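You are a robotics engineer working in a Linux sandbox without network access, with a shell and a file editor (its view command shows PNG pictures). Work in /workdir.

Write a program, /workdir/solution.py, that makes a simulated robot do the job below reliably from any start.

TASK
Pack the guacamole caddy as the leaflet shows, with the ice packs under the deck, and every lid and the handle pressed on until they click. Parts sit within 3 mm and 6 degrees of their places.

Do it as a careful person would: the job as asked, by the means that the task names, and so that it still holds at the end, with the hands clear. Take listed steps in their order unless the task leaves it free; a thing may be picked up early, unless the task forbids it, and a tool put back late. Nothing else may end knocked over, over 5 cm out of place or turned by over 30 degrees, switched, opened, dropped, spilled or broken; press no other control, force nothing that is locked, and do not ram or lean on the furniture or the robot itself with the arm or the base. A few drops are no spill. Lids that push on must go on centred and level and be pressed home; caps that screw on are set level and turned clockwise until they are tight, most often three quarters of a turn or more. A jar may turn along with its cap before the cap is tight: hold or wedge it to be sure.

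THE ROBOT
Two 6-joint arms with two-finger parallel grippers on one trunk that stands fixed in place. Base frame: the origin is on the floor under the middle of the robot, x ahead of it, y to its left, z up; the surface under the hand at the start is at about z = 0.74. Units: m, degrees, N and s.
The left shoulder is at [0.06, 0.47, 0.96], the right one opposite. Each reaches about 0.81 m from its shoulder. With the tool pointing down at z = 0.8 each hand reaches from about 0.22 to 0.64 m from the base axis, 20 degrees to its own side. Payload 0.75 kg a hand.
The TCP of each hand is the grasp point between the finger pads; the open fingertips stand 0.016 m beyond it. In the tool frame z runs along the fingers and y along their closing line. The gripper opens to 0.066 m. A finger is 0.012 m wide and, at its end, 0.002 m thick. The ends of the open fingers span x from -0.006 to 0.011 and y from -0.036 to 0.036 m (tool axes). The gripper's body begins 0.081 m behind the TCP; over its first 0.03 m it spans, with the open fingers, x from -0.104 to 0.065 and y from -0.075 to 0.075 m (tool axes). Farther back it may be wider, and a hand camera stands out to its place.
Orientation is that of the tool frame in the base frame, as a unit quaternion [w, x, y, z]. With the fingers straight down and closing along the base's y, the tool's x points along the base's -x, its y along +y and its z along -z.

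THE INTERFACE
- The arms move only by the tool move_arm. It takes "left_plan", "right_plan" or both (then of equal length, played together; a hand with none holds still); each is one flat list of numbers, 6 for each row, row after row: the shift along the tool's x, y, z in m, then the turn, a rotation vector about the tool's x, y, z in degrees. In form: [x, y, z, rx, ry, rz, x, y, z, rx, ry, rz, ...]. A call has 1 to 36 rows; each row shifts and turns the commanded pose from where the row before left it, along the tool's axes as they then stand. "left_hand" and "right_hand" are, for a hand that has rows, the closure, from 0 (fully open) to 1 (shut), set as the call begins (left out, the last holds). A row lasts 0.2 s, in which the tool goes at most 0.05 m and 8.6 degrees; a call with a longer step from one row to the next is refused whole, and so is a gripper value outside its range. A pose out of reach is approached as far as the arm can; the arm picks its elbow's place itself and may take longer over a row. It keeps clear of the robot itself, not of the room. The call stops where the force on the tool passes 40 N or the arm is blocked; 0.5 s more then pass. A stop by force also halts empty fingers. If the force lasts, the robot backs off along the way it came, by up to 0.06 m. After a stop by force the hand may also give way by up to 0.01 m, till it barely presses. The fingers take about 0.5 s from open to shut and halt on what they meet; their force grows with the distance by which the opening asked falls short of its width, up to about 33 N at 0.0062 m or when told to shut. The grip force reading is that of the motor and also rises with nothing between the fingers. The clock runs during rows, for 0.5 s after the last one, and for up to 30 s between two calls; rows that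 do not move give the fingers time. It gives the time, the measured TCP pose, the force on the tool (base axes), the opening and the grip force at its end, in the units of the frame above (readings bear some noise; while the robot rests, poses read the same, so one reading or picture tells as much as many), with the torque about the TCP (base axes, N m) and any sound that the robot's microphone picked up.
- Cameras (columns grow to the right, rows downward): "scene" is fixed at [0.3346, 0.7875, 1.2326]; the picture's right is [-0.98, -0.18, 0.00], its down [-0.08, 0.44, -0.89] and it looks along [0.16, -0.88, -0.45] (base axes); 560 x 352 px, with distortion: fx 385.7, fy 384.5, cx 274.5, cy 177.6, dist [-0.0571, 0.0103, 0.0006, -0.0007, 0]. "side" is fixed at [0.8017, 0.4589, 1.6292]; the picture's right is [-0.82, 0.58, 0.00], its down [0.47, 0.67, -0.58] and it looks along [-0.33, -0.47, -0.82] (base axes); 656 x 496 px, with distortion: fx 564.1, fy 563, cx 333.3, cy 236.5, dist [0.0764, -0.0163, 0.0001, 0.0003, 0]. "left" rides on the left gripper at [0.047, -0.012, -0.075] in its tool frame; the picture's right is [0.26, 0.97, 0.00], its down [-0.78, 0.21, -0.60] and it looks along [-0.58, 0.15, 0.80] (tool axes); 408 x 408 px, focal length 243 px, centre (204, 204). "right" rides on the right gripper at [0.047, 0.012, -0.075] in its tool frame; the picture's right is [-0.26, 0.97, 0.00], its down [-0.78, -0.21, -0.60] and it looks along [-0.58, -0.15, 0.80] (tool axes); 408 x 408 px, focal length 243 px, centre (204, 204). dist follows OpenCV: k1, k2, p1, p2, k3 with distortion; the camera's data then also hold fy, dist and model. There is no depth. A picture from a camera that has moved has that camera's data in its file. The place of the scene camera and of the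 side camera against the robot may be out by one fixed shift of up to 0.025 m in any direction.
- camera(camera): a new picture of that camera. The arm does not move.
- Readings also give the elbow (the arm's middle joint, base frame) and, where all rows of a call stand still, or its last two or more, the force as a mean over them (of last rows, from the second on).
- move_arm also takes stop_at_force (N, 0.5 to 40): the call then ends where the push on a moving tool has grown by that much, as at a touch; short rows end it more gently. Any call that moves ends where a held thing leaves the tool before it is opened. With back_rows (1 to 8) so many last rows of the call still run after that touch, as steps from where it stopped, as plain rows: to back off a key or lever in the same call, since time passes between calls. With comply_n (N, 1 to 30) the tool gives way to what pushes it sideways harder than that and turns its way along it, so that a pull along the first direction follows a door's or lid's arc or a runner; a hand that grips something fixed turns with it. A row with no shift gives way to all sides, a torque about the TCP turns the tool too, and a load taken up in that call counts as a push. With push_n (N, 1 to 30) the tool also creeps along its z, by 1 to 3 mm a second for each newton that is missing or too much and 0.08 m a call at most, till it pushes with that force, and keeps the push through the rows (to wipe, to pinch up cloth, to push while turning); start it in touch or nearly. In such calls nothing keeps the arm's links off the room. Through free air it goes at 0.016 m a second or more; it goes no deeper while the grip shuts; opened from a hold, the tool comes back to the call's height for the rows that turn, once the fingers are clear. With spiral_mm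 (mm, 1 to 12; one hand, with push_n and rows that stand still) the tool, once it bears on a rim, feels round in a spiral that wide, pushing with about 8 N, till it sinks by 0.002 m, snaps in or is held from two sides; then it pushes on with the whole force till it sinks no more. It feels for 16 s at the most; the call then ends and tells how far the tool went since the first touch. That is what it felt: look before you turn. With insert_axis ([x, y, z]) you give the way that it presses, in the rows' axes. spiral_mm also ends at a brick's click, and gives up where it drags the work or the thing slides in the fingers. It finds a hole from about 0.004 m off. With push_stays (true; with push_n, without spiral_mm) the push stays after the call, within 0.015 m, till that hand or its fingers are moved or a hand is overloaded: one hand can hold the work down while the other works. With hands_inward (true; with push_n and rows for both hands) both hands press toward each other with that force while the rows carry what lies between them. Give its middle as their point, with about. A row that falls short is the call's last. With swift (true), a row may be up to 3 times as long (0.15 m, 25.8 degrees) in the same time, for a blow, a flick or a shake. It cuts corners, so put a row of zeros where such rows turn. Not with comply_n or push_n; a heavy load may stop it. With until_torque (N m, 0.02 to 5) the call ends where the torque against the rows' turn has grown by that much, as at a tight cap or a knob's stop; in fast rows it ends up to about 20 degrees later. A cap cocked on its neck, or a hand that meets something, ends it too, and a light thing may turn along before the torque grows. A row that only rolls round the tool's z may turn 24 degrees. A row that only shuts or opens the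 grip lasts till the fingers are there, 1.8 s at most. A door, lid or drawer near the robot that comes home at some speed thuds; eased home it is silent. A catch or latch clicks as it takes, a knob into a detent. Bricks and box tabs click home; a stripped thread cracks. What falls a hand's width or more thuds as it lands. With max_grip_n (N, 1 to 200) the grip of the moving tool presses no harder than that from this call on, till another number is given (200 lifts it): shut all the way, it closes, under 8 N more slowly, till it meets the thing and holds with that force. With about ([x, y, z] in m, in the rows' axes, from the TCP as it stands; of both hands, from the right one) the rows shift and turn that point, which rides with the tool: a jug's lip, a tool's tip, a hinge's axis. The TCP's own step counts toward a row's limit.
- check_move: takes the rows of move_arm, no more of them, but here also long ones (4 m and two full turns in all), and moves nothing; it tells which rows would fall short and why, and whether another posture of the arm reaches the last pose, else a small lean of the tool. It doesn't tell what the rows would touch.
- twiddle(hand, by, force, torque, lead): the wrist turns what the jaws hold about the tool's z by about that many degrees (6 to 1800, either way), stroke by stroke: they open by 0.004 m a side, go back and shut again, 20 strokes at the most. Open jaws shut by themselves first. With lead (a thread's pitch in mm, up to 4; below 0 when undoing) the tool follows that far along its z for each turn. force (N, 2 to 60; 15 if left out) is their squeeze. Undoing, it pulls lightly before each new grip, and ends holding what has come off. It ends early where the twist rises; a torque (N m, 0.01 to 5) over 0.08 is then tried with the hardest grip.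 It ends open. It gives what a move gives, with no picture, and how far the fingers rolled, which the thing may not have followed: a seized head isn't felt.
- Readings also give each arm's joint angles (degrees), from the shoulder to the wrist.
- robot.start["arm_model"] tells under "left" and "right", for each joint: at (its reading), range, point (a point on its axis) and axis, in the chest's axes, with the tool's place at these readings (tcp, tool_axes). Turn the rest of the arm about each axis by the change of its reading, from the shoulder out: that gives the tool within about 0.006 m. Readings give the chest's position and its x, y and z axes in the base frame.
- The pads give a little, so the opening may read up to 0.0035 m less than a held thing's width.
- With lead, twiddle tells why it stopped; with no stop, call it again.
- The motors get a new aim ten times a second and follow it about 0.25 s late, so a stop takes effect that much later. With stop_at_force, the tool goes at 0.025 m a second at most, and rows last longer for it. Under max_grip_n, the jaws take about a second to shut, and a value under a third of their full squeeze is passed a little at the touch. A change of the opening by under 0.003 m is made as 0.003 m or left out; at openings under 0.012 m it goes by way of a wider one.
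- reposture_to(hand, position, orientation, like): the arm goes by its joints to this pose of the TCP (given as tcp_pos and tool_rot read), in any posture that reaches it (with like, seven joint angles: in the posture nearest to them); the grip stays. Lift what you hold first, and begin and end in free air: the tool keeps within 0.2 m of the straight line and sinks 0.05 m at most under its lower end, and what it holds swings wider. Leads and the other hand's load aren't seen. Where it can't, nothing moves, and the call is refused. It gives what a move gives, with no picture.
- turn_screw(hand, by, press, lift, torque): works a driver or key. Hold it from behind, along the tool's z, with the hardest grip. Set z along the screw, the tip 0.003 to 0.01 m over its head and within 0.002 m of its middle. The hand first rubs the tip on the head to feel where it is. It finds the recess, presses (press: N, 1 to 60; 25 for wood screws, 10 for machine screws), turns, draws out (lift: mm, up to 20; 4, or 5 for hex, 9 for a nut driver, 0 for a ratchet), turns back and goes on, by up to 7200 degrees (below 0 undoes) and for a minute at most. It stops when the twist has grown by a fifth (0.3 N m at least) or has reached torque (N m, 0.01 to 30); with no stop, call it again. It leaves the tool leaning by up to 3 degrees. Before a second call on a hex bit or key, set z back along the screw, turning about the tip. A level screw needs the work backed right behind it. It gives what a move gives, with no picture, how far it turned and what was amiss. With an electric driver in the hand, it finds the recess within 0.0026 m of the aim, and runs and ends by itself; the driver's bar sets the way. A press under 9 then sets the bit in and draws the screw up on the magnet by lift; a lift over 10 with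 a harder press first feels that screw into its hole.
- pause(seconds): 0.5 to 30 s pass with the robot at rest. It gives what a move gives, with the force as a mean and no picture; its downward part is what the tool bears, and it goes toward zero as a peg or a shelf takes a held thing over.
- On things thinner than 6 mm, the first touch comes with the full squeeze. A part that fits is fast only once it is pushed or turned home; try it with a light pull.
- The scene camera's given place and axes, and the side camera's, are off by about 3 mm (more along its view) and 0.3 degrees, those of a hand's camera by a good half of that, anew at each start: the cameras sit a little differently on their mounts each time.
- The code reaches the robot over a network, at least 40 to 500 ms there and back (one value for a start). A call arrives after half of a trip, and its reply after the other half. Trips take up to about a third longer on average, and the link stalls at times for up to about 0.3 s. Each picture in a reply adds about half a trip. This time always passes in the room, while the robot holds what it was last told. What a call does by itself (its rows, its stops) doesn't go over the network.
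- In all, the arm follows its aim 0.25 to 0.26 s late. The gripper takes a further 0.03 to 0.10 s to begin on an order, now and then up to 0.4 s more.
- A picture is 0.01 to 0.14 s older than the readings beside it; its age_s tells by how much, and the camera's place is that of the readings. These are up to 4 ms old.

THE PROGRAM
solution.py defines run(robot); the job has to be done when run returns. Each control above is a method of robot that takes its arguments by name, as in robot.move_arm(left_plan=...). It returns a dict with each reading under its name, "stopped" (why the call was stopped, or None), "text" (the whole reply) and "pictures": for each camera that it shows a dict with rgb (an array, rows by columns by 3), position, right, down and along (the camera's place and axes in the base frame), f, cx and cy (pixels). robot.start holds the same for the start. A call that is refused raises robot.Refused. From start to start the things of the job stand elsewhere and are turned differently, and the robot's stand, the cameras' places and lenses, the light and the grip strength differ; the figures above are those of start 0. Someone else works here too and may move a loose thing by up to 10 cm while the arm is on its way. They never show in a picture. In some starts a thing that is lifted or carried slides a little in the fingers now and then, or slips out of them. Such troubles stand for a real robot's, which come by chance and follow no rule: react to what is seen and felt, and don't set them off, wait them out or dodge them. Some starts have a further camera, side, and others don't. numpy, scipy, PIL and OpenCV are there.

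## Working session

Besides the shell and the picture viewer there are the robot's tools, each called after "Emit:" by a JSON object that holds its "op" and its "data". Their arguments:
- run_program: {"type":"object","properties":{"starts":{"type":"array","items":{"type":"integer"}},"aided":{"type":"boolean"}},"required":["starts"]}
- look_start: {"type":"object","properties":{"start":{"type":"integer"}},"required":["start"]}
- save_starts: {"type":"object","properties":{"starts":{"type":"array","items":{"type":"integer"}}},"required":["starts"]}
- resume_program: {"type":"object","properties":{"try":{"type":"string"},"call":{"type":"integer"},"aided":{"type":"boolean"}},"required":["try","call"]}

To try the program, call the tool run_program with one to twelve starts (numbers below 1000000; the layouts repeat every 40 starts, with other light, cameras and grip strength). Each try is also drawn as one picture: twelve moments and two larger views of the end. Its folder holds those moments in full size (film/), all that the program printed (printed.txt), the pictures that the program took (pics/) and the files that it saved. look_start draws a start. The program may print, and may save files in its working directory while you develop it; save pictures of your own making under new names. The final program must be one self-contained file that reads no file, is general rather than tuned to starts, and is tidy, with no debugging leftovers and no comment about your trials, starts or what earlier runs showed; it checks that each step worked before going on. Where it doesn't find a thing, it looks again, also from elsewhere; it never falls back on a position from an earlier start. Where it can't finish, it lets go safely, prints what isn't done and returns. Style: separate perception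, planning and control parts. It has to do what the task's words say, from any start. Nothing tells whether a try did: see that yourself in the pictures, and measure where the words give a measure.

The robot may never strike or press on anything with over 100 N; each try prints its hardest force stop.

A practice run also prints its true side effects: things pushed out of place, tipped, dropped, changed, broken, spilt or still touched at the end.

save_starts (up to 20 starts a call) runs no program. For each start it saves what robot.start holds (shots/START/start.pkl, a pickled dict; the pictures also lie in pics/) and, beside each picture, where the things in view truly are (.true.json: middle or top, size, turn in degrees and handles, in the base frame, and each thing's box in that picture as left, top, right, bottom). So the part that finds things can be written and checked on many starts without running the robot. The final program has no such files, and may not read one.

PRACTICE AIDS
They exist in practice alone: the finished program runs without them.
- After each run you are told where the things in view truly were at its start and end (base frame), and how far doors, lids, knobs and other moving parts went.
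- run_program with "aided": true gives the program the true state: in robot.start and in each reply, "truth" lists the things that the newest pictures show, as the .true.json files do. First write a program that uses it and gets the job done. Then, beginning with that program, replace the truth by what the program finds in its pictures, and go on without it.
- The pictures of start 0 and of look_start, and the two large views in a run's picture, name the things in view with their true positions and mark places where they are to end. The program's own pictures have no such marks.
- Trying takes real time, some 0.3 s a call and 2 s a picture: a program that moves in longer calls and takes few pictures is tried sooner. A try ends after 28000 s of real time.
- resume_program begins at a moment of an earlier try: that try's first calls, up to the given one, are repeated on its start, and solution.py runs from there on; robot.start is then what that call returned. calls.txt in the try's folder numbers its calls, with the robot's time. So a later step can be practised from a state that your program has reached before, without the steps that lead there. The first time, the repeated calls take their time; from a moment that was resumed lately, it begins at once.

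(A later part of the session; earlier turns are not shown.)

```bash
cd /workdir && wc -l src/*.py && cat src/g_hands.py src/h_task.py src/z_dev.py
```

```text
   212 src/a_geometry.py
    92 src/b_parts.py
   399 src/c_vision.py
   397 src/d_scene.py
   331 src/e_planning.py
   259 src/f_arm.py
   309 src/g_hands.py
   144 src/h_task.py
   195 src/z_dev.py
  2338 total


# ======================================================================
# Control: taking, carrying and setting parts
# ======================================================================


class Trouble(Exception):
    """A step did not work out; the text says what was seen or felt."""


LOOSE, SETTLED = spread(5, 1, 1, 5), spread(1, 1, 1, 1)
PARKING = {"left": pointing((0.28, 0.38, 1.02)), "right": pointing((0.28, -0.47, 1.02))}
SQUEEZE = {kind: 18 for kind in ("tub", *CUP_HOLES)}
WEIGHTS = {"ice": 1.2, "deck": 1.8, "tub": 2.5, "handle": 1.2}
# Where to aim, against the middle of a seat, as one attempt follows another.
PROBES = np.array([(0, 0, 0)] * 3 + [(1, 1, 0), (-1, -1, 0), (1, -1, 0), (-1, 1, 0)]) * MM
HOVER = 4 * MM
NEAR, FAR = (0.16, 0.22, 0.28), (0.2, 0.25, 0.3)


def misfit(part, goal):
    """How far a part's foot is off a goal sideways, at the worse end."""
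    return np.linalg.norm((carry(part.world(), part.ends()) - carry(goal, part.ends()))[:, :2], axis=1).max()


def above(part, goal):
    return (part.world() - goal)[2, 3]


def fault(part, seat):
    """What is wrong with the way that a part sits in its seat; None if nothing is."""
    local = inverse(place_of(seat)) @ part.world()
    aside, high = np.hypot(*local[:2, 3]) / MM, local[2, 3] / MM
    askew = max(tilt_of(local), abs(wrap(yaw_of(local), part.period)) if part.period else 0)
    if aside > 2.4 or abs(high) > (1.6 if part.kind == "ice" else 2.4) or askew > 4:
        return f"the {part.kind} sits {aside:.1f} mm aside, {high:.1f} mm high and {askew:.0f} degrees askew"
    return None


class Hands:
    """The moves of both hands, each checked by the cameras and the readings."""

    def __init__(self, scene, planner):
        self.scene, self.planner = scene, planner
        self.load = self.last = self.grasp = self.bite = None

    def check(self, arm):
        stopped = arm.stopped
        if stopped:
            arm.move(np.zeros((2, 6)))
        if self.load and self.grasp.arm is arm and arm.width < self.bite - min(4 * MM, self.bite / 2):
            part, self.load = self.load, None
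            self.scene.lose(part)
            arm.friction.weigh(0)
            self.lift(arm, 50 * MM)
            raise Trouble(f"the {part.kind} left the fingers")
        if stopped:
            raise Trouble(f"the {arm.side} hand was stopped: {stopped}")

    def travel(self, arm, goal):
        arm.follow(self.planner.route(arm, goal))
        self.check(arm)

    def lift(self, arm, height):
        arm.glide(self.planner.tucked(arm, raised(arm.world(), height)), 8 * MM)
        self.check(arm)

    def park(self, arm):
        if distance(arm.world(), PARKING[arm.side]) > 0.06:
            self.travel(arm, PARKING[arm.side])

    def sight(self, arm, part):
        """Takes a picture, and tells whether a part was made out in it."""
        view = self.scene.look(arm)
        if part.found and part.seen_in is not view:
            self.scene.recover(view, part)
        return part.seen_in is view

    def visit(self, arm, point, ranges):
        """Takes a hand's camera to a new place that shows a point, and gives that hand; None if there is none."""
        if self.load and self.grasp.arm is arm:
            arm = arm.peer
        else:
            self.park(arm.peer)
        pose = next((pose for pose in self.planner.viewpoints(arm, point, ranges)
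                     if distance(pose, arm.world()) > 60 * MM), None)
        if pose is None:
            return None
        if arm.width < WIDEST - 3 * MM:
            self.lift(arm, 20 * MM)
            arm.jaws(WIDEST)
        self.travel(arm, pose)
        return arm

    def seek(self, part):
        """Looks for a part from one viewpoint after another, and makes sure of a find from a second one."""
        scene = self.scene
        for arm, point in self.planner.round(part.centre()):
            if part.found:
                return
            if not (arm := self.visit(arm, point, FAR)):
                continue
            views = [scene.look(arm)]
            if not part.found:
                scene.search(views, part, scene.fallen, 0.72)
            if part.found and (arm := self.visit(self.planner.nearer(part.centre()), part.centre(), NEAR)):
                views.append(scene.look(arm))
                scene.lose(part)
                scene.search(views, part, scene.fallen, 0.7)
        if not part.found:
            raise Trouble(f"the {part.kind} is nowhere to be seen")

    def settle(self, arm, goal, focus, size, within):
        """Trims a hand's pose by its readings."""
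        for _ in range(4):
            step = gap(goal @ frame(focus), arm.world() @ frame(focus))
            if np.linalg.norm(step * [1, 1, 0.3, size / 2, size / 2, size]) < within:
                break
            arm.trim(goal, focus, size)
            self.check(arm)

    def seize(self, part, grasp):
        """Closes a hand on a part, looking twice on the way in."""
        arm, grip, planned = grasp.arm, grasp.grip, part.world()
        self.park(arm.peer)
        arm.jaws(grip.opening * MM)
        brink = part.shape.high[2] - grip.floor * MM
        self.travel(arm, raised(planned @ grasp.hold, brink + 50 * MM))
        self.scene.loosen(part)
        seen = False
        for height in (brink + 8 * MM, 0):
            seen |= self.sight(arm, part)
            if part.missed or not (seen or height):
                self.scene.lose(part)
                raise Trouble(f"the {part.kind} is not where it was")
            if (np.abs(gap(part.world(), planned)) > spread(15, 15, 12, 12 if part.period else 360)).any():
                raise Trouble(f"the {part.kind} has moved")
            arm.glide(raised(part.world() @ grasp.hold, height), 8 * MM)
            self.check(arm)
            self.scene.shake(part, SETTLED)
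        self.settle(arm, part.world() @ grasp.hold, 0 * Z, 0.03, 1.2 * MM)
        arm.jaws(0, SQUEEZE.get(part.kind, 200))
        if not -5 * MM < arm.width - grip.width * MM < 3 * MM:
            bite = arm.width
            arm.jaws(grip.opening * MM)
            self.scene.shake(part, LOOSE)
            raise Trouble(f"the fingers closed to {bite / MM:.0f} mm on the {part.kind}")
        self.load = self.last = part
        self.grasp, self.bite, arm.clicked = grasp, arm.width, False
        arm.friction.weigh(WEIGHTS.get(part.kind, 0.5))
        self.scene.pinch(part, arm, grasp.hold)

    def take(self, part, grasp):
        self.seize(part, grasp)
        self.lift(grasp.arm, 45 * MM)
        self.scene.slip(part)
        self.sight(grasp.arm, part)

    def release(self, parent=None):
        """Opens the fingers a little, and draws them up and away."""
        part, (_, arm, grip, _), self.load = self.load, self.grasp, None
        self.scene.attach(part, parent)
        self.scene.shake(part, SETTLED)
        arm.friction.weigh(0)
        arm.jaws((grip.width + (3 if part.kind == "ice" else 7)) * MM)
        self.lift(arm, part.shape.high[2] - grip.floor * MM + 45 * MM)

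    def watch(self, carrier):
        """Lets the other hand's camera look on, as long as it is in doubt how the load stands to its carrier."""
        part, arm = self.load, self.grasp.arm.peer
        for _ in range(3):
            pose = None
            if part.doubt(self.scene.between(part, carrier)) > 0.7 * MM:
                pose = self.planner.lookout(arm, part, carrier)
            if pose is None:
                return
            if arm.width < WIDEST - 3 * MM:
                arm.jaws(WIDEST)
            if distance(pose, arm.world()) > MM:
                self.travel(arm, pose)
            self.sight(arm, part)

    def align(self, carrier, goal, height):
        """Brings the load over its goal, till a picture shows that it is there."""
        part, arm = self.load, self.grasp.arm
        for _ in range(5):
            self.settle(arm, raised(goal(), height) @ inverse(part.local), part.local[:3, 3], part.size, 0.5 * MM)
            self.scene.slip(part, 0.3)
            self.sight(arm, part)
            self.watch(carrier)
            if misfit(part, goal()) < 0.7 * MM:
                return
            if misfit(part, goal()) > 20 * MM:
                raise Trouble(f"the {carrier.kind} has moved")

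    def sink(self, goal, mouth):
        """Lowers the load onto its goal in short steps, till it is there or sticks. Below mouth it is guided."""
        part, arm, stalls = self.load, self.grasp.arm, 0
        left = above(part, goal)
        while left > 0.5 * MM:
            aim = raised(goal, max(left - 6 * MM, -MM)) @ inverse(part.local)
            arm.trim(aim, part.local[:3, 3], part.size, True, 2 * stalls)
            self.check(arm)
            before, left = left, above(part, goal)
            if before - left < MM:
                stalls += 1
                if left < 1.5 * MM or stalls > (3 if left < mouth else misfit(part, goal) < 1.2 * MM):
                    break

    def snap(self, goal):
        """Presses the load on, harder each time, till it has clicked. Without a click it must at least be home."""
        part, arm = self.load, self.grasp.arm
        for newtons in (9, 14, 20, 26, 32):
            if not arm.clicked:
                arm.press(newtons, part.world()[:3, 3])
                self.check(arm)
        return arm.clicked or above(part, goal) < 0.5 * MM

    def approach(self, place, depth):
        """Brings the load to just over a place, and gives the likeness of the place that it is turned to."""
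        part, grasp = self.load, self.grasp
        like = self.planner.setting(grasp._replace(hold=inverse(part.local)), part, place())[1]
        if like is None:
            like = self.planner.setting(grasp, part, place())[1]
        if like is None:
            raise Trouble(f"the {part.kind} can't be brought there as it is held")
        self.park(grasp.arm.peer)
        self.travel(grasp.arm, raised(place() @ like, depth + 30 * MM) @ inverse(part.local))
        self.scene.slip(part)
        self.sight(grasp.arm, part)
        return like

    def set_down(self, spot):
        """Stands the load on the table."""
        part, arm = self.load, self.grasp.arm
        goal = spot @ self.approach(lambda: spot, 0)
        arm.glide(raised(goal, HOVER) @ inverse(part.local), 8 * MM)
        self.sink(goal, np.inf)
        if above(part, goal) > 8 * MM:
            raise Trouble(f"the {part.kind} met something {above(part, goal) / MM:.0f} mm above the table")
        self.release()
        self.scene.stand(part, 2 * SETTLED)
        self.sight(arm, part)

    def attempt(self, seat, goal):
        """Lowers the load into a seat once, and tells whether it went home."""
        part, arm, near = self.load, self.grasp.arm, min(seat.depth / 3, 3 * MM)
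        arm.glide(raised(goal(), seat.depth + HOVER) @ inverse(part.local), 8 * MM)
        self.check(arm)
        self.align(seat.carrier, goal, seat.depth + HOVER)
        self.sink(goal(), seat.depth - 3 * MM)
        self.scene.shake(self.scene.base, spread(1, 0, 0, 0.4))
        if seat.snaps:
            return (arm.clicked or above(part, goal()) < seat.depth - 2.5 * MM) and self.snap(goal())
        if part.kind == "ice" and near < above(part, goal()) < seat.depth + HOVER:
            arm.grope()
            self.scene.shake(self.scene.base, spread(4, 0, 0, 1.5))
            self.check(arm)
        return above(part, goal()) < near

    def insert(self, seat):
        """Sets the load into a seat, lifting it for another attempt if it catches on the edge, and lets go."""
        part = self.load
        self.scene.shake(self.scene.base, spread(0.5, 0, 0, 0.2))
        like = self.approach(lambda: place_of(seat), seat.depth)
        self.watch(seat.carrier)
        for probe in PROBES:
            if self.attempt(seat, lambda: place_of(seat) @ frame(probe) @ like):
                return self.release(self.scene.base)
            self.scene.slip(part)
        raise Trouble(f"the {part.kind} sticks {above(part, place_of(seat)) / MM:.0f} mm above its place")

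    def seated(self, part, seat):
        """Whether a part that isn't held is in its seat: by its look, or by the click if the seat has a catch."""
        if seat.snaps:
            return self.grasp.arm.clicked and self.last is part and distance(part.world(), place_of(seat)) < 8 * MM
        return not fault(part, seat)

    def verify(self, part, seat):
        """Makes sure that a part sits in its seat, and notes that it does."""
        arm, scene = self.grasp.arm, self.scene
        scene.attach(part, scene.base)
        if seat.snaps and arm.clicked:
            yaw = yaw_of(inverse(place_of(seat)) @ part.world())
            scene.tie(part, seat.carrier, seat.pose @ flat(0, 0, 0, yaw - wrap(yaw, part.period or 1)))
            return
        seen = self.sight(arm, part)
        for _ in range(2):
            if not seen or fault(part, seat):
                scene.shake(part, SETTLED)
                seen = self.visit(arm, part.centre(), NEAR) and self.sight(arm, part)
        if not seen:
            scene.lose(part)
            raise Trouble(f"the {part.kind} is not to be seen in its place")
        if fault(part, seat):
            raise Trouble(fault(part, seat))
        scene.level(part, seat.carrier, seat.pose[2, 3])

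    def draw(self, base, grasp, goal):
        """Slides the base over the board by its wall."""
        arm = grasp.arm
        self.seize(base, grasp)
        poses = [raised(pose, 1.5 * MM) for pose in self.planner.sweep(base.world(), goal, 18)] + [goal]
        arm.follow([pose @ inverse(base.local) for pose in poses], touching=True)
        self.check(arm)
        self.release()
        self.scene.stand(base, LOOSE / 2)
        self.sight(arm, base)


# ======================================================================
# The job
# ======================================================================

PATIENCE = 8
SURVEY = {"left": [(0.26, 0.06, 1.05, 0, 0), (0.43, 0.06, 1.0, -10, 18), (0.48, 0.27, 1.0, 0, 14), (0.26, 0.33, 1.05, 0, 0)],
          "right": [(0.26, -0.45, 1.05, 0, 0), (0.48, -0.46, 1.0, 0, 14), (0.46, -0.2, 1.0, 10, 14), (0.26, -0.2, 1.05, 0, 0)]}


class Packer:
    """Works through the leaflet, one step at a time; each step starts from whatever the last one left."""

    def __init__(self, robot):
        self.robot, self.left, self.right = robot, Arm(robot, "left"), Arm(robot, "right")
        self.left.peer, self.right.peer = self.right, self.left
        self.scene = Scene([self.left, self.right])
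        self.planner = Planner(self.scene)
        self.hands = Hands(self.scene, self.planner)
        self.seats, self.packed = leaflet(self.scene), []
        self.part, self.berth, self.failures = None, None, 0
< truncated lines 343-380 >
...each.kind == seat.carrier.kind)) @ seat.pose

    def fetch_base(self):
        """One step toward having the base within the right hand's reach: clears a part away, or draws the base."""
        base = self.scene.base
        for part in (self.hands.last or base, base):
            self.hands.seek(part)
        berth, blocking = self.planner.berth(self.right, base)
        self.planner.reserved = [(base.shape, pose) for pose in self.planner.sweep(base.world(), berth)]
        if blocking:
            part = blocking[0]
            goal = self.foresee(next(seat for seat in self.seats if seat.kind == part.kind))
            if not self.stage(part, self.planner.grasps(part, self.scene.arms), goal, []):
                raise Trouble(f"the {part.kind} can't be cleared away")
            return
        grasp = self.planner.transfer(base, self.planner.grasps(base, [self.right]), berth)
        if grasp is None:
            raise Trouble("the base can't be reached")
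        self.hands.draw(base, grasp, berth)
        self.planner.reserved, self.berth = [], base.world()

    def pick_up(self, part, seat):
        """Takes a part for its seat, or first puts it where it is easier to take from."""
        goal, grasps = place_of(seat), self.planner.grasps(part, self.scene.arms)
        grasp = self.planner.transfer(part, grasps, goal)
        limit = grasp.cost - 2 if grasp else np.inf
        if limit > 9 and self.stage(part, grasps, goal, self.scene.bodies(part), limit):
            return
        if grasp is None:
            if distance(self.scene.base.world(), self.berth) > 25 * MM:
                self.berth = None
            raise Trouble(f"the {part.kind} can't be reached")
        self.hands.take(part, grasp)

    def fill(self, seat):
        """One step toward filling a seat: brings a part into it, or nearer."""
        part = self.part = self.part or min((each for each in self.scene.of_kind(seat.kind) if each not in self.packed),
                                            key=lambda each: (not each.found, each.world()[0, 3]))
        self.hands.seek(part)
        if not self.hands.load and not self.hands.seated(part, seat):
            self.pick_up(part, seat)
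            if not self.hands.load:
                return
        if self.hands.load:
            self.hands.insert(seat)
        self.hands.verify(part, seat)
        self.packed.append(part)
        self.part, self.failures = None, 0

    def step(self):
        seat, load = self.seats[len(self.packed)], self.hands.load
        if self.scene.ground is None:
            self.survey()
        elif load and (self.failures % 2 == 0 or load is not self.part):
            self.put_aside()
        elif self.berth is None:
            self.fetch_base()
        else:
            self.fill(seat)

    def work(self):
        while len(self.packed) < len(self.seats) and self.failures < PATIENCE:
            try:
                self.step()
            except (Trouble, self.robot.Refused) as trouble:
                print(f"Trying again: {trouble}")
                self.failures += 1

    def finish(self):
        """Leaves the hands empty and clear, and says what is left undone."""
        for action in (self.put_aside, self.hands.release):
            if self.hands.load:
                with suppress(Trouble, self.robot.Refused):
                    action()
        for arm in self.scene.arms:
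            with suppress(Trouble, self.robot.Refused):
                self.hands.park(arm)
        undone = [seat.kind for seat in self.seats[len(self.packed):]]
        print(f"Not packed: {', '.join(undone)}." if undone else "The caddy is packed.")


def run(robot):
    packer = Packer(robot)
    packer.work()
    packer.finish()


# ---------------- dev hooks ----------------
import sys,os,pickle,time,traceback,types,json
np.set_printoptions(linewidth=200,suppress=True,precision=1)
DEV=json.loads('@@DEV@@')
KINDS={'ice':'ice','deck':'deck','guacamole':'tub','cup lid':'lid','cover':'cover','shaker':'shaker','handle':'handle','caddy':'base','red':'red','purple':'purple','cilantro':'green','yellow':'yellow'}
class Log:
    f=None; n=0; t=0; truth={}; pics=0; last=None
def log(*a):
    Log.f.write(' '.join(('%.1f'%x if isinstance(x,(float,np.floating)) else str(x)) for x in a)+'\n'); Log.f.flush()
def mmdeg(s): return np.r_[s[:3]*1000,np.degrees(s[3:])]
class Spy:
    def __init__(s,r): s.r=r; s.start=r.start; s.Refused=r.Refused
    def __getattr__(s,n):
        def call(**k):
            rep=getattr(s.r,n)(**k); Log.n+=1; Log.t=rep.get('t',Log.t); Log.last=rep
            extra=[l for l in rep['text'].split('\n') if any(w in l.lower() for w in('short','reach','slid','left the'))]
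            extra+=[rep['heard']] if 'heard' in rep else []
            if rep['stopped'] or extra: log('   !call',Log.n,n,rep['stopped'],extra)
            return rep
        return call
def overlay(view,bodies,scale=2,gamma=.8):
    im=(255*(np.clip(view.image[...,::-1],0,255)/255.)**gamma).astype(np.uint8)
    e=(view.free>0)&grown(view.free==0,1); im[e]=(0,0,255)
    im=cv2.resize(im,None,fx=scale,fy=scale,interpolation=cv2.INTER_CUBIC)
    for k,(sh,po) in enumerate(bodies):
        if sample(view.free,view.project(carry(po,sh.hull))).mean()<.03: continue
        P,uv,n,c=view.outline(sh,po,bodies[:k]+bodies[k+1:])
        for (u,v),ci in zip(uv,c): cv2.circle(im,(int(((u+.5)*scale-.5)*16),int(((v+.5)*scale-.5)*16)),12,(255,0,255) if ci else (0,255,255),-1,cv2.LINE_AA,4)
    return np.ascontiguousarray(im[::-1,::-1])
class Pk(pickle.Pickler):
    def persistent_id(s,o):
        if isinstance(o,Spy): return ('robot',0)
        if isinstance(o,View): return ('view',(o.arm.side if hasattr(o,'arm') else o.side,o.focal,tuple(o.centre)))
        if isinstance(o,Shape):
            for k,v in SHAPES.items():
                if v is o: return ('shape',k)
            for k,v in MARKS.items():
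                if v is o: return ('mark',k)
        if isinstance(o,type) and globals().get(o.__name__) is o and o.__name__ in OWN: return ('class',o.__name__)
def stub(k):
    v=View.__new__(View); v.side,v.focal,v.centre=k[0],k[1],np.array(k[2]); v.image=np.zeros((408,408,1),np.uint8); return v
def mend(sc):
    if not hasattr(sc,'views'): sc.views={a:stub((a.side,243.,(203.5,203.5))) for a in sc.arms}
    for a,v in sc.views.items(): v.arm,v.q=a,a.q
    for p in sc.parts:
        if 'found' not in p.__dict__: p.found=p.local is not None
        p.size=p.shape.high[1]; p.__dict__.setdefault('missed',False)
    sc.arms[0].peer,sc.arms[1].peer=sc.arms[::-1]
    for a in sc.arms: a.__dict__.setdefault('clicked',False)
class Un(pickle.Unpickler):
    def persistent_load(s,p): return {'robot':lambda k:s.robot,'none':lambda k:None,'view':stub,'shape':SHAPES.get,'mark':MARKS.get,'class':globals().get}[p[0]](p[1])
OWN=['Packer','Hands','Planner','Scene','Part','Arm','Linkage','Friction','Ground','Seat','Grip','Grasp']
def dump(o,name):
    with open(name,'wb') as f: Pk(f).dump(o)
def undump(name,robot):
    with open(name,'rb') as f:
        u=Un(f); u.robot=robot; o=u.load(); mend(o['scene'] if isinstance(o,dict) else o.scene); return o
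def show(x):
    if isinstance(x,Part): return x.kind
    if isinstance(x,Arm): return x.side
    if isinstance(x,Grasp): return '%s%s/h%.0f/p%.0f/c%.1f'%(x.arm.side,x.grip.at,x.grip.heading,np.degrees(np.arccos(-x.hold[2,2])),x.cost)
    if isinstance(x,Seat): return 'seat%s'%(place_of(x)[:3,3]*1000)
    if isinstance(x,np.ndarray) and x.shape==(4,4): return '%s/az%.0f/p%.0f'%(x[:3,3]*1000,np.degrees(np.arctan2(-x[0,1],x[1,1])),np.degrees(np.arccos(np.clip(abs(x[2,2]),0,1))))
    if isinstance(x,(float,np.floating)): return '%.4g'%x
    if isinstance(x,(int,bool,np.bool_,str)): return str(x)
    return ''
def trace(cls,name,ind,ret=False):
    f=getattr(cls,name)
    def g(self,*a,**k):
        log(' '*ind+'#%d t%.0f %s'%(Log.n,Log.t,name),*map(show,a))
        try: r=f(self,*a,**k)
        except Trouble as e:
            if not getattr(e,'told',0): e.told=1; log('#%d TROUBLE'%Log.n,e)
            raise
        if ret: log(' '*ind+'-> %s'%name,show(r))
        return r
    setattr(cls,name,g)
def hook():
    for n in('take','insert','set_down','draw','verify','visit'): trace(Hands,n,0)
    for n in('release','travel','align'): trace(Hands,n,1)
    trace(Hands,'snap',1,True); trace(Planner,'lookout',2,True)
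    for n in('fill','fetch_base','put_aside'): trace(Packer,n,0)
    sink0=Hands.sink; watch0=Hands.watch
    def sink(self,goal,mouth):
        m=misfit(self.load,goal); sink0(self,goal,mouth); log(' #%d SINK'%Log.n,self.load.kind,'from',m*1000,'to',misfit(self.load,goal)*1000,'left',above(self.load,goal)*1000)
    def watch(self,carrier):
        d=lambda:'%.2f'%(self.load.doubt(self.scene.between(self.load,carrier))*1000)
        b=d(); watch0(self,carrier); log('   doubt',b,d())
    Hands.sink=sink; Hands.watch=watch
    lev0=Scene.level
    def level(self,p,c,h):
        s=next(s for s in leaflet(self) if s.kind==p.kind and s.carrier is c and distance(place_of(s),p.world())<.02); rel=inverse(place_of(s))@p.world()
        log('SEATED',p.kind,rel[:3,3]*1000,'tilt',tilt_of(rel),'yaw',wrap(yaw_of(rel),p.period or 1)); lev0(self,p,c,h)
    Scene.level=level
    def moved(name):
        f=getattr(Arm,name)
        def g(self,*a,**k):
            b=self.world(); f(self,*a,**k); w=self.world()
            goal=a[0] if name=='trim' else a[0][-1] if name=='follow' else b
            if name=='trim': e=gap(w@frame(a[1]),goal@frame(a[1]))
            else: e=gap(w,goal)
            log('    #%d %s'%(Log.n,name),show(a[0]) if name in('jaws','press') else '','moved',(w-b)[:3,3]*1000,'err',mmdeg(e),'F',self.force,'w',self.width*1000)
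        setattr(Arm,name,g)
    for n in('trim','follow','press','jaws','grope'): moved(n)
    send0=Arm.send
    def send(self,aims):
        q0=self.q; r=send0(self,aims)
        with open('moves.pkl','ab') as f: pickle.dump(dict(n=Log.n,side=self.side,q0=q0,aims=np.array(aims),q=self.q,w=self.width,F=self.force,stopped=self.stopped,target=getattr(Log,'target',None),state=self.friction.state.copy(),held=getattr(Log,'held',None)),f)
        return r
    Arm.send=send
    drive0=Arm.drive
    def drive(self,track,*a,**k):
        Log.target=track[-1]; drive0(self,track,*a,**k); Log.target=None
    Arm.drive=drive
    att0=Scene.attach
    def attach(self,part,parent):
        att0(self,part,parent); Log.held=next((p.kind for p in self.parts if p.parent in self.arms),None)
    Scene.attach=attach
    rum0=Scene.rummage
    def rummage(self,views,part,point):
        fits.clear(); rum0(self,views,part,point); log('  #%d FALLEN'%Log.n,part.kind,len(views),part.found,part.centre()*1000,'tilt',tilt_of(part.world()),*sorted(fits,key=lambda f:-float(f.split('/')[1]))[:3],[(t['centre'],t['tilt']) for t in Log.last.get('truth') or [] if next((v for n,v in KINDS.items() if n in t['name']),0)==part.kind and np.linalg.norm(t['centre']-part.centre())<.15])
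        cv2.imwrite('fall%03d.jpg'%Log.n,np.hstack([(v.refresh(),overlay(v,self.bodies(),1))[1] for v in views]))
    Scene.rummage=rummage
    gr0=Hands.attempt
    def attempt(self,seat,goal):
        Log.groped=0; r=gr0(self,seat,goal)
        if Log.groped: log(' #%d FEEL'%Log.n,self.load.kind,'left',above(self.load,goal())*1000)
        return r
    Hands.attempt=attempt
    gp0=Arm.grope
    def grope(self): Log.groped=1; gp0(self)
    Arm.grope=grope
    rec0=Scene.recover
    def recover(self,view,part):
        fits.clear(); b=part.world(); rec0(self,view,part); log('     recover',part.kind,*fits,part.seen_in is view,mmdeg(gap(part.world(),b)))
    Scene.recover=recover
    pic0=Arm.picture
    def picture(self):
        p=pic0(self); Log.pics+=1; Log.pic=p
        if Log.pics<=8: Log.sv=getattr(Log,'sv',[])+[dict(side=self.side,pic=p,width=self.width)]
        return p
    Arm.picture=picture
    acc0=Scene.accept; meas0=Scene.measure; fits=[]
    def measure(self,view,part,start=None):
        r=meas0(self,view,part,start)
        if r: fits.append('%s:%d/%.2f'%(part.kind[:3],r.count,r.support))
        return r
    Scene.measure=measure
    study0=Scene.study
    def study(self,view,least):
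        if not hasattr(self,'live'): return study0(self,view,least)
        fits.clear(); dump(dict(scene=self,arm=view.arm,pic=Log.pic,truth=Log.last.get('truth')),'look%03d.pkl'%Log.n)
        held=[p for p in self.parts if p.parent in self.arms]; before=[p.local for p in held]
        study0(self,view,least)
        log('   #%d look'%Log.n,view.arm.side,*fits,*['inhand%s'%mmdeg(gap(p.local,b)) for p,b in zip(held,before)])
        T=Log.last.get('truth')
        if T:
            E={}
            for p in self.parts:
                if p.found and p.seen_in is view:
                    c=carry(p.world(),Z*p.shape.high[2]/2); ts=[t for t in T if next((v for n,v in KINDS.items() if n in t['name']),0)==p.kind]
                    if ts:
                        t=min(ts,key=lambda t:np.linalg.norm(c-t['centre'])); E[p]='%s%s'%(p.kind[:3],np.round((c-t['centre'])*1000).astype(int))+('t%.0f/%d'%(tilt_of(p.world()),t['tilt']) if t['tilt'] or tilt_of(p.world())>1 else '')
            log('      err',*E.values())
        cv2.imwrite('look%03d.jpg'%Log.n,overlay(view,self.bodies()))
    Scene.study=study
    open0=Scene.open_with
    def open_with(self,views):
        pickle.dump(dict(start=self.arms[0].robot.start,pics=Log.sv),open('survey.pkl','wb')); open0(self,views); self.live=1
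        log('survey missing',[p.kind for p in self.parts if not p.found])
        cv2.imwrite('survey.jpg',np.vstack([np.hstack([(v.refresh(),overlay(v,self.bodies(),1))[1] for v in views[i:i+4]]) for i in(0,4)]))
    Scene.open_with=open_with
    step0=Packer.step
    def step(self):
        dump(self,'ckpt%03d.pkl'%Log.n); log('== call',Log.n,'t',Log.t,'packed',len(self.packed),'cpu',time.process_time())
        if len(self.packed)>=DEV.get('until',99): raise SystemExit
        if self.failures>=DEV.get('fails',99): raise SystemExit
        step0(self)
    Packer.step=step
run_plain=run
def run(robot):
    Log.f=open('log.txt','w'); hook(); spy=Spy(robot); t0=time.time()
    try:
        if robot.start.get('t',0)>0:
            Log.n=int(DEV['ckpt'].split('ckpt')[-1][:3]); P=undump(DEV['ckpt'],spy); P.seats=leaflet(P.scene)
            P.failures=0; P.__dict__.setdefault('part',None); P.__dict__.setdefault('berth',P.scene.base.world() if P.__dict__.get('berthed') else None); P.hands.__dict__.setdefault('last',None)
            if 'exp' in DEV: exec(open('/workdir/exp/%s.py'%DEV['exp']).read(),dict(globals(),P=P,robot=spy))
            else: P.work(); P.finish()
        else: run_plain(spy)
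    except SystemExit: pass
    except Exception:
        tb=traceback.format_exc(); log(tb); print(tb[-400:])
    print('calls',Log.n,'pics',Log.pics,'t',Log.t,'real %.0f cpu %.0f'%(time.time()-t0,time.process_time()))
```

```bash
cd /workdir && cat src/e_planning.py
```

```text
# ======================================================================
# Planning
# ======================================================================

# A way for the fingers to take a part (mm, degrees): the middle of the bite, the way that the hand faces, the width
# between the pads, the height of the fingertips, how far up the pads the bite lies, the opening to come with,
# how much of a makeshift it is, and how the hand may lean sideways and tip forward.
Grip = namedtuple("Grip", "at heading width floor depth opening cost leans pitches",
                  defaults=(0, (0,), (0, 5, 10, 15, 20, 25, 30, 35, 39, 42, 45, 48, 51)))
ASLANT, ACROSS = (-45, -30, -15, 0, 15, 30, 45), (-90, -65, -55, -45, 55, 65, 90)
GRIPS = {
    "base": [Grip((-78.5, y), heading, 3, floor, depth, opening, cost) for y in (-80, -40, 0) for heading in (90, -90)
             for floor, depth, opening, cost in ((42, 7, 26, 0), (53, 2, 10, 4))],
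    "deck": [Grip(at, heading + flip, width, 1.5, 3, width + 16, abs(at[0]) / 15) for flip in (0, 180)
             for at, heading, width in (((0, -16), 90, 26), ((-36, -52), 0, 26), ((36, -52), 0, 26), ((-36, 32), 0, 50))],
    "ice": [Grip((0, 0), 90, 55, 7.5, 3, 66, 0, (0, 5, -5)), Grip((0, 0), 90, 55, 10, 3, 60, 4, (0, 5, -5)),
            *[Grip((0, y), 90, 55, 2, 3, 61, 12, (0, 11, -11), ASLANT) for y in (-30, 0, 30)]],
    "tub": [Grip((0, 0), 90, 54, 33, 7, 66, 0, (0, 5, -5)),
            *[Grip((0, y), 90, 54, 33, 4, 60, 12, (0, 14, -14), ASLANT) for y in (-20, 0, 20)],
            Grip((-22, 0), 90, 50, -2.8, 4, 64, 12, (-90,), ASLANT)],
    "cover": [Grip((0, 0), 90, 13, 12, 6, 36)],
    "lid": [Grip((0, 0), 0, 16, 11.5, 6, 36)],
    "shaker": [Grip((0, 0), 0, 23, 76, 9, 42), Grip((0, 0), 0, 23, 68, 5, 36, 2, (0,), ACROSS)],
    "handle": [Grip((0, 0), 90, 22, 124, 11, 44, 0, (0, 10, -10, 20, -20)),
               Grip((0, 0), 90, 22, 120.5, 7, 32, 6, (80, 90, -80, -90), ASLANT)],
    **{colour: [Grip((0, 0), 0, 50, 33, 8, 66), Grip((0, 0), 0, 50, 32, 8, 64, 2, (0,), ACROSS)] for colour in CUP_HOLES},
}
# How far a part may be tipped about its y axis as it is set down, if it can't be stood upright. A tub drops onto its
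# foot from there, and the handle can only lie.
TIPS = {"tub": (0, 28), "shaker": (0, 90), "handle": (90, 55), **{colour: (0, 90) for colour in CUP_HOLES}}
RISE = 70 * MM
# A place for a part: its pose on a carrier, the depth from the first possible touch, and whether it must click.
Seat = namedtuple("Seat", "kind carrier pose depth snaps")
# A way to hold a part: the tool's pose in the part's frame.
Grasp = namedtuple("Grasp", "cost arm grip hold")


def leaflet(scene):
    """The seats in the order of the leaflet's steps."""
    base, deck, tub = (scene.of_kind(kind)[0] for kind in ("base", "deck", "tub"))
    cups = [scene.of_kind(colour)[0] for colour in CUP_HOLES]

    def seat(kind, carrier, at, height, depth, yaw=0, snaps=False):
        return Seat(kind, carrier, flat(at[0] * MM, at[1] * MM, height * MM, yaw), depth * MM, snaps)

    return [*[seat("ice", base, (0, side * ICE_POCKET), 4, 5, 90) for side in SIDES],
            seat("deck", base, (0, 0), 44, 13),
            seat("tub", deck, TUB_SLOT, -19, 27, 90),
            *[seat(each.kind, deck, CUP_HOLES[each.kind], -18, 26) for each in cups],
            seat("cover", tub, (0, 0), 44, 6, snaps=True),
            *[seat("lid", each, (0, 0), 44, 6, snaps=True) for each in cups],
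            seat("shaker", deck, SHAKER_HOLE, -40, 48),
            seat("handle", base, (0, 0), 28, 29, snaps=True)]


def place_of(seat):
    return seat.carrier.world() @ seat.pose if seat.carrier else seat.pose


def lattice(low, high, spacing):
    """Points on the faces of a box (mm)."""
    points = np.array(list(product(*[np.linspace(a, b, int((b - a) / spacing) + 2) for a, b in zip(low, high)])))
    return points[((points == low) | (points == high)).any(1)] * MM


def finger_points():
    rings = [FINGER[:4] + (FINGER[4:] - FINGER[:4]) * share for share in np.linspace(0, 1, 17)]
    return np.concatenate([*rings, *[(ring + ring[[2, 3, 0, 1]]) / 2 for ring in rings], CARRIAGE])


FINGER_POINTS = finger_points()
BODY_POINTS = np.concatenate([
    lattice((-35, -76, -100), (20, 76, -75), 18), lattice((40, -26, -100), (65, 26, -71), 14),
    lattice((-104, -40, -111), (-45, 40, -90), 22), lattice((-120, -40, -145), (-45, 40, -111), 22),
    lattice((-45, -40, -220), (45, 40, -100), 35)])
BODY_MARGIN = 6 * MM


def holding(grip, pitch, lean):
    rot = pointing(0, grip.heading, pitch, lean)[:3, :3]
    tips = np.concatenate([jaw(FINGER[:4], grip.width * MM, side) for side in SIDES]) @ rot.T
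    bite = rot @ (2.8, 0, 16 - grip.depth) * MM
    return frame(np.r_[np.multiply(grip.at, MM) - bite[:2], grip.floor * MM - tips[:, 2].min()], rot)


def way_out(hand):
    """The direction in which a hand leaves a part: upward, as far as its fingers allow."""
    return unit(Z - hand[2, 1] * hand[:3, 1] - abs(hand[2, 1]) * hand[:3, 2])


def backed(hand, length):
    return frame(hand[:3, 3] + length * way_out(hand), hand[:3, :3])


def brink(part, hand):
    """How far a hand has to back off a part till its fingertips are clear of it."""
    tips = carry(hand, np.concatenate([jaw(FINGER[:4], WIDEST / 2, side) for side in SIDES]))
    return (carry(part.world(), part.shape.hull) @ way_out(hand)).max() - (tips @ way_out(hand)).min()


def likenesses(part):
    """The turns that leave a part as it is."""
    return [flat(0, 0, 0, yaw) for yaw in range(0, 360, part.period or 15)]


class Planner:
    """Chooses grasps, resting places, viewpoints and routes from what the scene holds."""

    def __init__(self, scene):
        self.scene = scene
        self.reserved = []

    @staticmethod
    def room(points, bodies):
        return rooms(points, bodies).min()

    def fixtures(self):
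        return [(SHAPES["ground"], self.scene.ground.board), (SHAPES["stand"], np.eye(4))]

    def hand_room(self, pose, opening, bodies):
        """The least gap between a hand and these bodies; the fingers may come as near to the table as they like."""
        fingers = carry(pose, np.concatenate([jaw(FINGER_POINTS, opening, side) for side in SIDES]))
        if self.room(fingers, self.fixtures()) < -MM:
            return -MM
        return min(self.room(fingers, bodies), self.room(carry(pose, BODY_POINTS), [*bodies, *self.fixtures()]) - BODY_MARGIN)

    @staticmethod
    def strain(arm, pose, rise):
        """What it costs an arm to work at a pose and that far above it; infinite out of reach."""
        q = arm.joints(pose)
        slack = arm.linkage.slack(q)
        if slack > 0:
            slack = min(slack, arm.linkage.slack(arm.joints(raised(pose, rise))))
        return np.inf if slack <= 0 else abs(q[5]) / 120 + 10 / (slack + 2)

    def best_turn(self, arm, part, pose, hold, opening, bodies, limit=np.inf):
        """The cost of the easiest of a part's likenesses for a hand with this hold, and that likeness."""
        best = np.inf, None
        turns = [(self.strain(arm, pose @ like @ hold, RISE), like) for like in likenesses(part)]
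        for cost, like in sorted(turns, key=lambda each: each[0]):
            if cost >= min(best[0], limit):
                break
            room = self.hand_room(pose @ like @ hold, opening, bodies) / MM
            if room > 0 and cost + 10 / (room + 2) < min(best[0], limit):
                best = cost + 10 / (room + 2), like
        return best

    @staticmethod
    def styles(part):
        """The ways to hold a part, each with its cost."""
        return [(grip.cost + abs(pitch) / 12 + abs(lean) / 15, grip, holding(grip, pitch, lean))
                for grip in GRIPS[part.kind] for pitch in grip.pitches for lean in grip.leans]

    def grasps(self, part, arms):
        """All the ways in which these arms can take a part where it lies, the easiest first."""
        bodies, found = self.scene.bodies(part), []
        for arm, (cost, grip, hold) in product(arms, self.styles(part)):
            extra, like = self.best_turn(arm, part, part.world(), hold, grip.opening * MM, bodies)
            if like is not None:
                found.append(Grasp(cost + extra, arm, grip, like @ hold))
        return sorted(found, key=lambda grasp: grasp.cost)

    def setting(self, grasp, part, goal, limit=np.inf):
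        """The cost of setting a part down at a goal, and the likeness of the goal to aim for."""
        opening = (grasp.grip.width + 2) * MM
        return self.best_turn(grasp.arm, part, goal, grasp.hold, opening, self.scene.bodies(part), limit)

    def transfer(self, part, grasps, goal, limit=np.inf):
        """The best of these grasps for bringing a part to a goal, or None."""
        best = None
        for grasp in grasps:
            if grasp.cost < limit:
                cost = grasp.cost + self.setting(grasp, part, goal, limit - grasp.cost)[0]
                if cost < limit:
                    best, limit = grasp._replace(cost=cost), cost
        return best

    def spots(self, part, tip):
        """Free places on the bare table for a part that is tipped that far, each with the room around it."""
        ground, attitude = self.scene.ground, frame(rot=turn(Y, tip))
        clearance = ground.clearance(self.scene.bodies(part) + self.reserved)
        attitude = raised(attitude, -carry(attitude, part.shape.points)[:, 2].min())
        hull = carry(attitude, part.shape.hull)
        step = 0.01 if part.size > 0.1 else 0.03
        places = np.array(list(product(np.arange(0.24, 0.44, step), np.arange(-0.52, 0.3, 0.03), [TABLE])))
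        for yaw in range(0, 360, 30) if tip else range(0, part.period or 1, 15):
            gaps = sample(clearance, ground.cells(places[:, None] + hull @ turn(Z, yaw).T)).min(1)
            for place, room in zip(places[gaps > 14 * MM], gaps[gaps > 14 * MM]):
                yield flat(*place, yaw) @ attitude, min(room, 50 * MM)

    def relay(self, part, grasps, arm, goal, bodies, tip):
        """How to put a part down so that an arm can bring it on to a goal among bodies: grasp, spot, onward cost."""
        onward = [Grasp(cost + self.best_turn(arm, part, goal, hold, grip.width * MM, bodies)[0], arm, grip, hold)
                  for cost, grip, hold in self.styles(part) if tip < 45 or abs(hold[2, 2]) < 0.8]
        onward = sorted(onward, key=lambda grasp: grasp.cost)[:8]
        fall = frame(rot=turn(Y, 90 * round(tip / 90) - tip))
        # The middle of the table is kept for what has to pass from one hand to the other.
        passing = all(grasp.arm is not arm for grasp in grasps)
        options = [(40 * max(spot[1, 3] + 0.3, 0) * (not passing) + 0.06 / room + 2 * distance(spot, part.world()), spot)
                   for spot, room in self.spots(part, tip)]
        best = np.inf, None
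        for cost, spot in sorted(options, key=lambda option: option[0]):
            if not grasps or not cost + grasps[0].cost + onward[0].cost + 2 < best[0]:
                break
            first = self.transfer(part, grasps[:12], spot, best[0] - cost - onward[0].cost)
            second = first and self.transfer(part, onward, raised(spot @ fall, 15 * MM * (tip % 90 > 0)),
                                             best[0] - cost - first.cost)
            if second:
                best = cost + first.cost + second.cost, (first, spot, second.cost)
        return best[1]

    def staging(self, part, grasps, arm, goal, bodies):
        """A relay with the part as nearly upright as can be; None if there is none."""
        plans = (self.relay(part, grasps, arm, goal, bodies, tip) for tip in TIPS.get(part.kind, [0]))
        return next((plan for plan in plans if plan), None)

    @staticmethod
    def sweep(start, end, count=7):
        step = gap(end, start)
        return [nudged(start, step * share) for share in np.linspace(0, 1, count)]

    def in_the_way(self, base, poses):
        return [part for part in self.scene.parts if part.found and part is not base and part.parent is not base
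                and self.room(carry(part.world(), part.shape.hull), [(base.shape, pose) for pose in poses]) < 14 * MM]

    def stretch(self, arm, pose):
        """How far the arm has to reach out to the farthest seat of a base at this pose."""
        seats = carry(pose, np.array([(*at, 0) for at in (*CUP_HOLES.values(), TUB_SLOT, (0, -ICE_POCKET))]) * MM)
        return np.linalg.norm((seats - arm.linkage.shoulder)[:, :2], axis=1).max()

    def firm(self, pose):
        """Whether the base would stand firm on the board at this pose."""
        return self.scene.ground.beyond(carry(pose, [(0, SOCKET * MM, 0), (-70 * MM, 0, 0)])).max() < -12 * MM

    def berth(self, arm, base):
        """Where to draw the base so that an arm reaches all its seats with little to clear, and what is in the way."""
        start, (x, y), options = base.world(), self.scene.ground.board[:2, 3], []
        for dx, dy, yaw in product(np.arange(-0.15, 0.04, 0.01), np.arange(-0.08, 0.041, 0.01), range(0, 31, 10)):
            pose = flat(x + dx, y + dy, BOARD, yaw)
            if self.firm(pose):
                options.append((100 * max(self.stretch(arm, pose) - 0.58, 0) + 5 * distance(pose, start) - yaw / 30, pose))
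        best = np.inf, start, []
        for cost, pose in sorted(options, key=lambda option: option[0]):
            if cost > best[0]:
                break
            blocking = self.in_the_way(base, self.sweep(start, pose)[1:])
            cost += sum(50 if part.kind == "deck" else 2.5 for part in blocking)
            if cost < best[0]:
                best = cost, pose, blocking
        return best[1:]

    def sidesteps(self, base):
        """Places near by where the base would stand clear of all other parts."""
        for length, bearing in product((0.03, 0.05), range(0, 360, 30)):
            pose = frame(turn(Z, bearing) @ X * length) @ base.world()
            if self.firm(pose) and not self.in_the_way(base, [pose]):
                yield pose

    def tucked(self, arm, pose):
        """The pose, drawn toward the shoulder as far as it takes to reach it."""
        inward = unit((arm.linkage.shoulder - pose[:3, 3]) * [1, 1, 0])
        for _ in range(20):
            if arm.joints(pose)[2] > arm.linkage.low[2]:
                break
            pose = nudged(pose, np.r_[5 * MM * inward, 0, 0, 0])
        return pose

    def route(self, arm, goal):
        """Poses from the hand to a goal: as low as clears everything with its load, and higher while a part is lost."""
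        start = arm.world()
        held = [part for part in self.scene.parts if part.parent is arm]
        bodies = self.scene.around(arm, *held) + self.fixtures()

        def room(pose):
            return min([self.hand_room(pose, arm.width, bodies)]
                       + [self.room(carry(pose @ part.local, part.shape.hull), bodies) for part in held])

        needed = min(15 * MM, room(start) - 2 * MM, room(goal) - 2 * MM)
        floor = 0 if all(part.found for part in self.scene.parts) else BOARD + 0.15
        poses = arm.path(start, goal, 0.03)
        if all(room(pose) > needed and pose[2, 3] > floor for pose in poses):
            return poses
        for level in max(start[2, 3], goal[2, 3], floor) + np.arange(0, 0.25, 0.02):
            over = [self.tucked(arm, raised(pose, level - pose[2, 3])) for pose in (start, goal)]
            poses = arm.path(*over, 0.03)
            if all(room(pose) > 15 * MM for pose in poses):
                break
        return arm.path(start, over[0], 0.02) + over[:1] + poses + over[1:] + arm.path(over[1], goal, 0.02)

    def viewpoints(self, arm, target, ranges):
        """Poses that show a point in the free half of the picture, the handiest first."""
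        bearing = np.degrees(np.arctan2(*(target - arm.linkage.shoulder)[1::-1]))
        options = sorted(product(ranges, range(-5, 56, 15), range(-60, 61, 20)),
                         key=lambda option: 20 * option[0] + abs(option[1] - 25) / 30 + abs(option[2]) / 20)
        bodies, (*_, other) = self.scene.bodies(), self.scene.around(arm)
        for reach, pitch, swing in options:
            pose = pointing(target, bearing + swing, pitch) @ frame((0.02, 0, -reach))
            if (arm.linkage.slack(arm.joints(pose)) > 2 and self.hand_room(pose, WIDEST, bodies) > 25 * MM
                    and self.hand_room(pose, WIDEST, [other]) > 50 * MM):
                yield pose

    def lookout(self, arm, part, carrier):
        """The viewpoint that would tell most of how a part in the other hand stands to its carrier; None if none helps."""
        scene, view = self.scene, copy(self.scene.views[arm])
        view.opening = WIDEST
        view.refresh()
        known, base = scene.between(part, carrier), scene.base
        shift = transport((part.world() - base.world())[:3, 3])
        sights = [(each.shape, each.world(), scene.around(arm, each)) for each in (part, base)]
        vague = [np.diag(spread(size, size, size / 3, size / 3) ** -2) for size in (30, 1.5)]
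        poses = [pose for end in np.unique(np.r_[part.ends(), [0 * Z]], axis=0)
                 for pose in self.viewpoints(arm, carry(part.world(), end), (0.12, 0.17, 0.24))]
        best = 0.85 * part.doubt(known), None
        for pose in [arm.world()] + poses:
            view.pose = pose @ arm.lens
            of_part, of_base = (np.linalg.inv(view.promise(*sight) + info) for sight, info in zip(sights, vague))
            left = known - known @ np.linalg.solve(known + of_part + shift @ of_base @ shift.T, known)
            cost = part.doubt(left) * (1 + min(distance(pose, arm.world()), 0.15))
            if cost < best[0]:
                best = cost, pose
        return best[1]

    def nearer(self, point):
        return min(self.scene.arms, key=lambda arm: np.linalg.norm(point - arm.linkage.shoulder))

    def round(self, near):
        """A point, and then points all over the work area, the nearest first."""
        points = carry(self.scene.ground.board, list(product((-0.27, -0.1, 0.06), np.linspace(-0.44, 0.44, 6), [0.02])))
        return [np.r_[near[:2], BOARD + 0.02], *sorted(points, key=lambda point: np.linalg.norm(point - near))]
```

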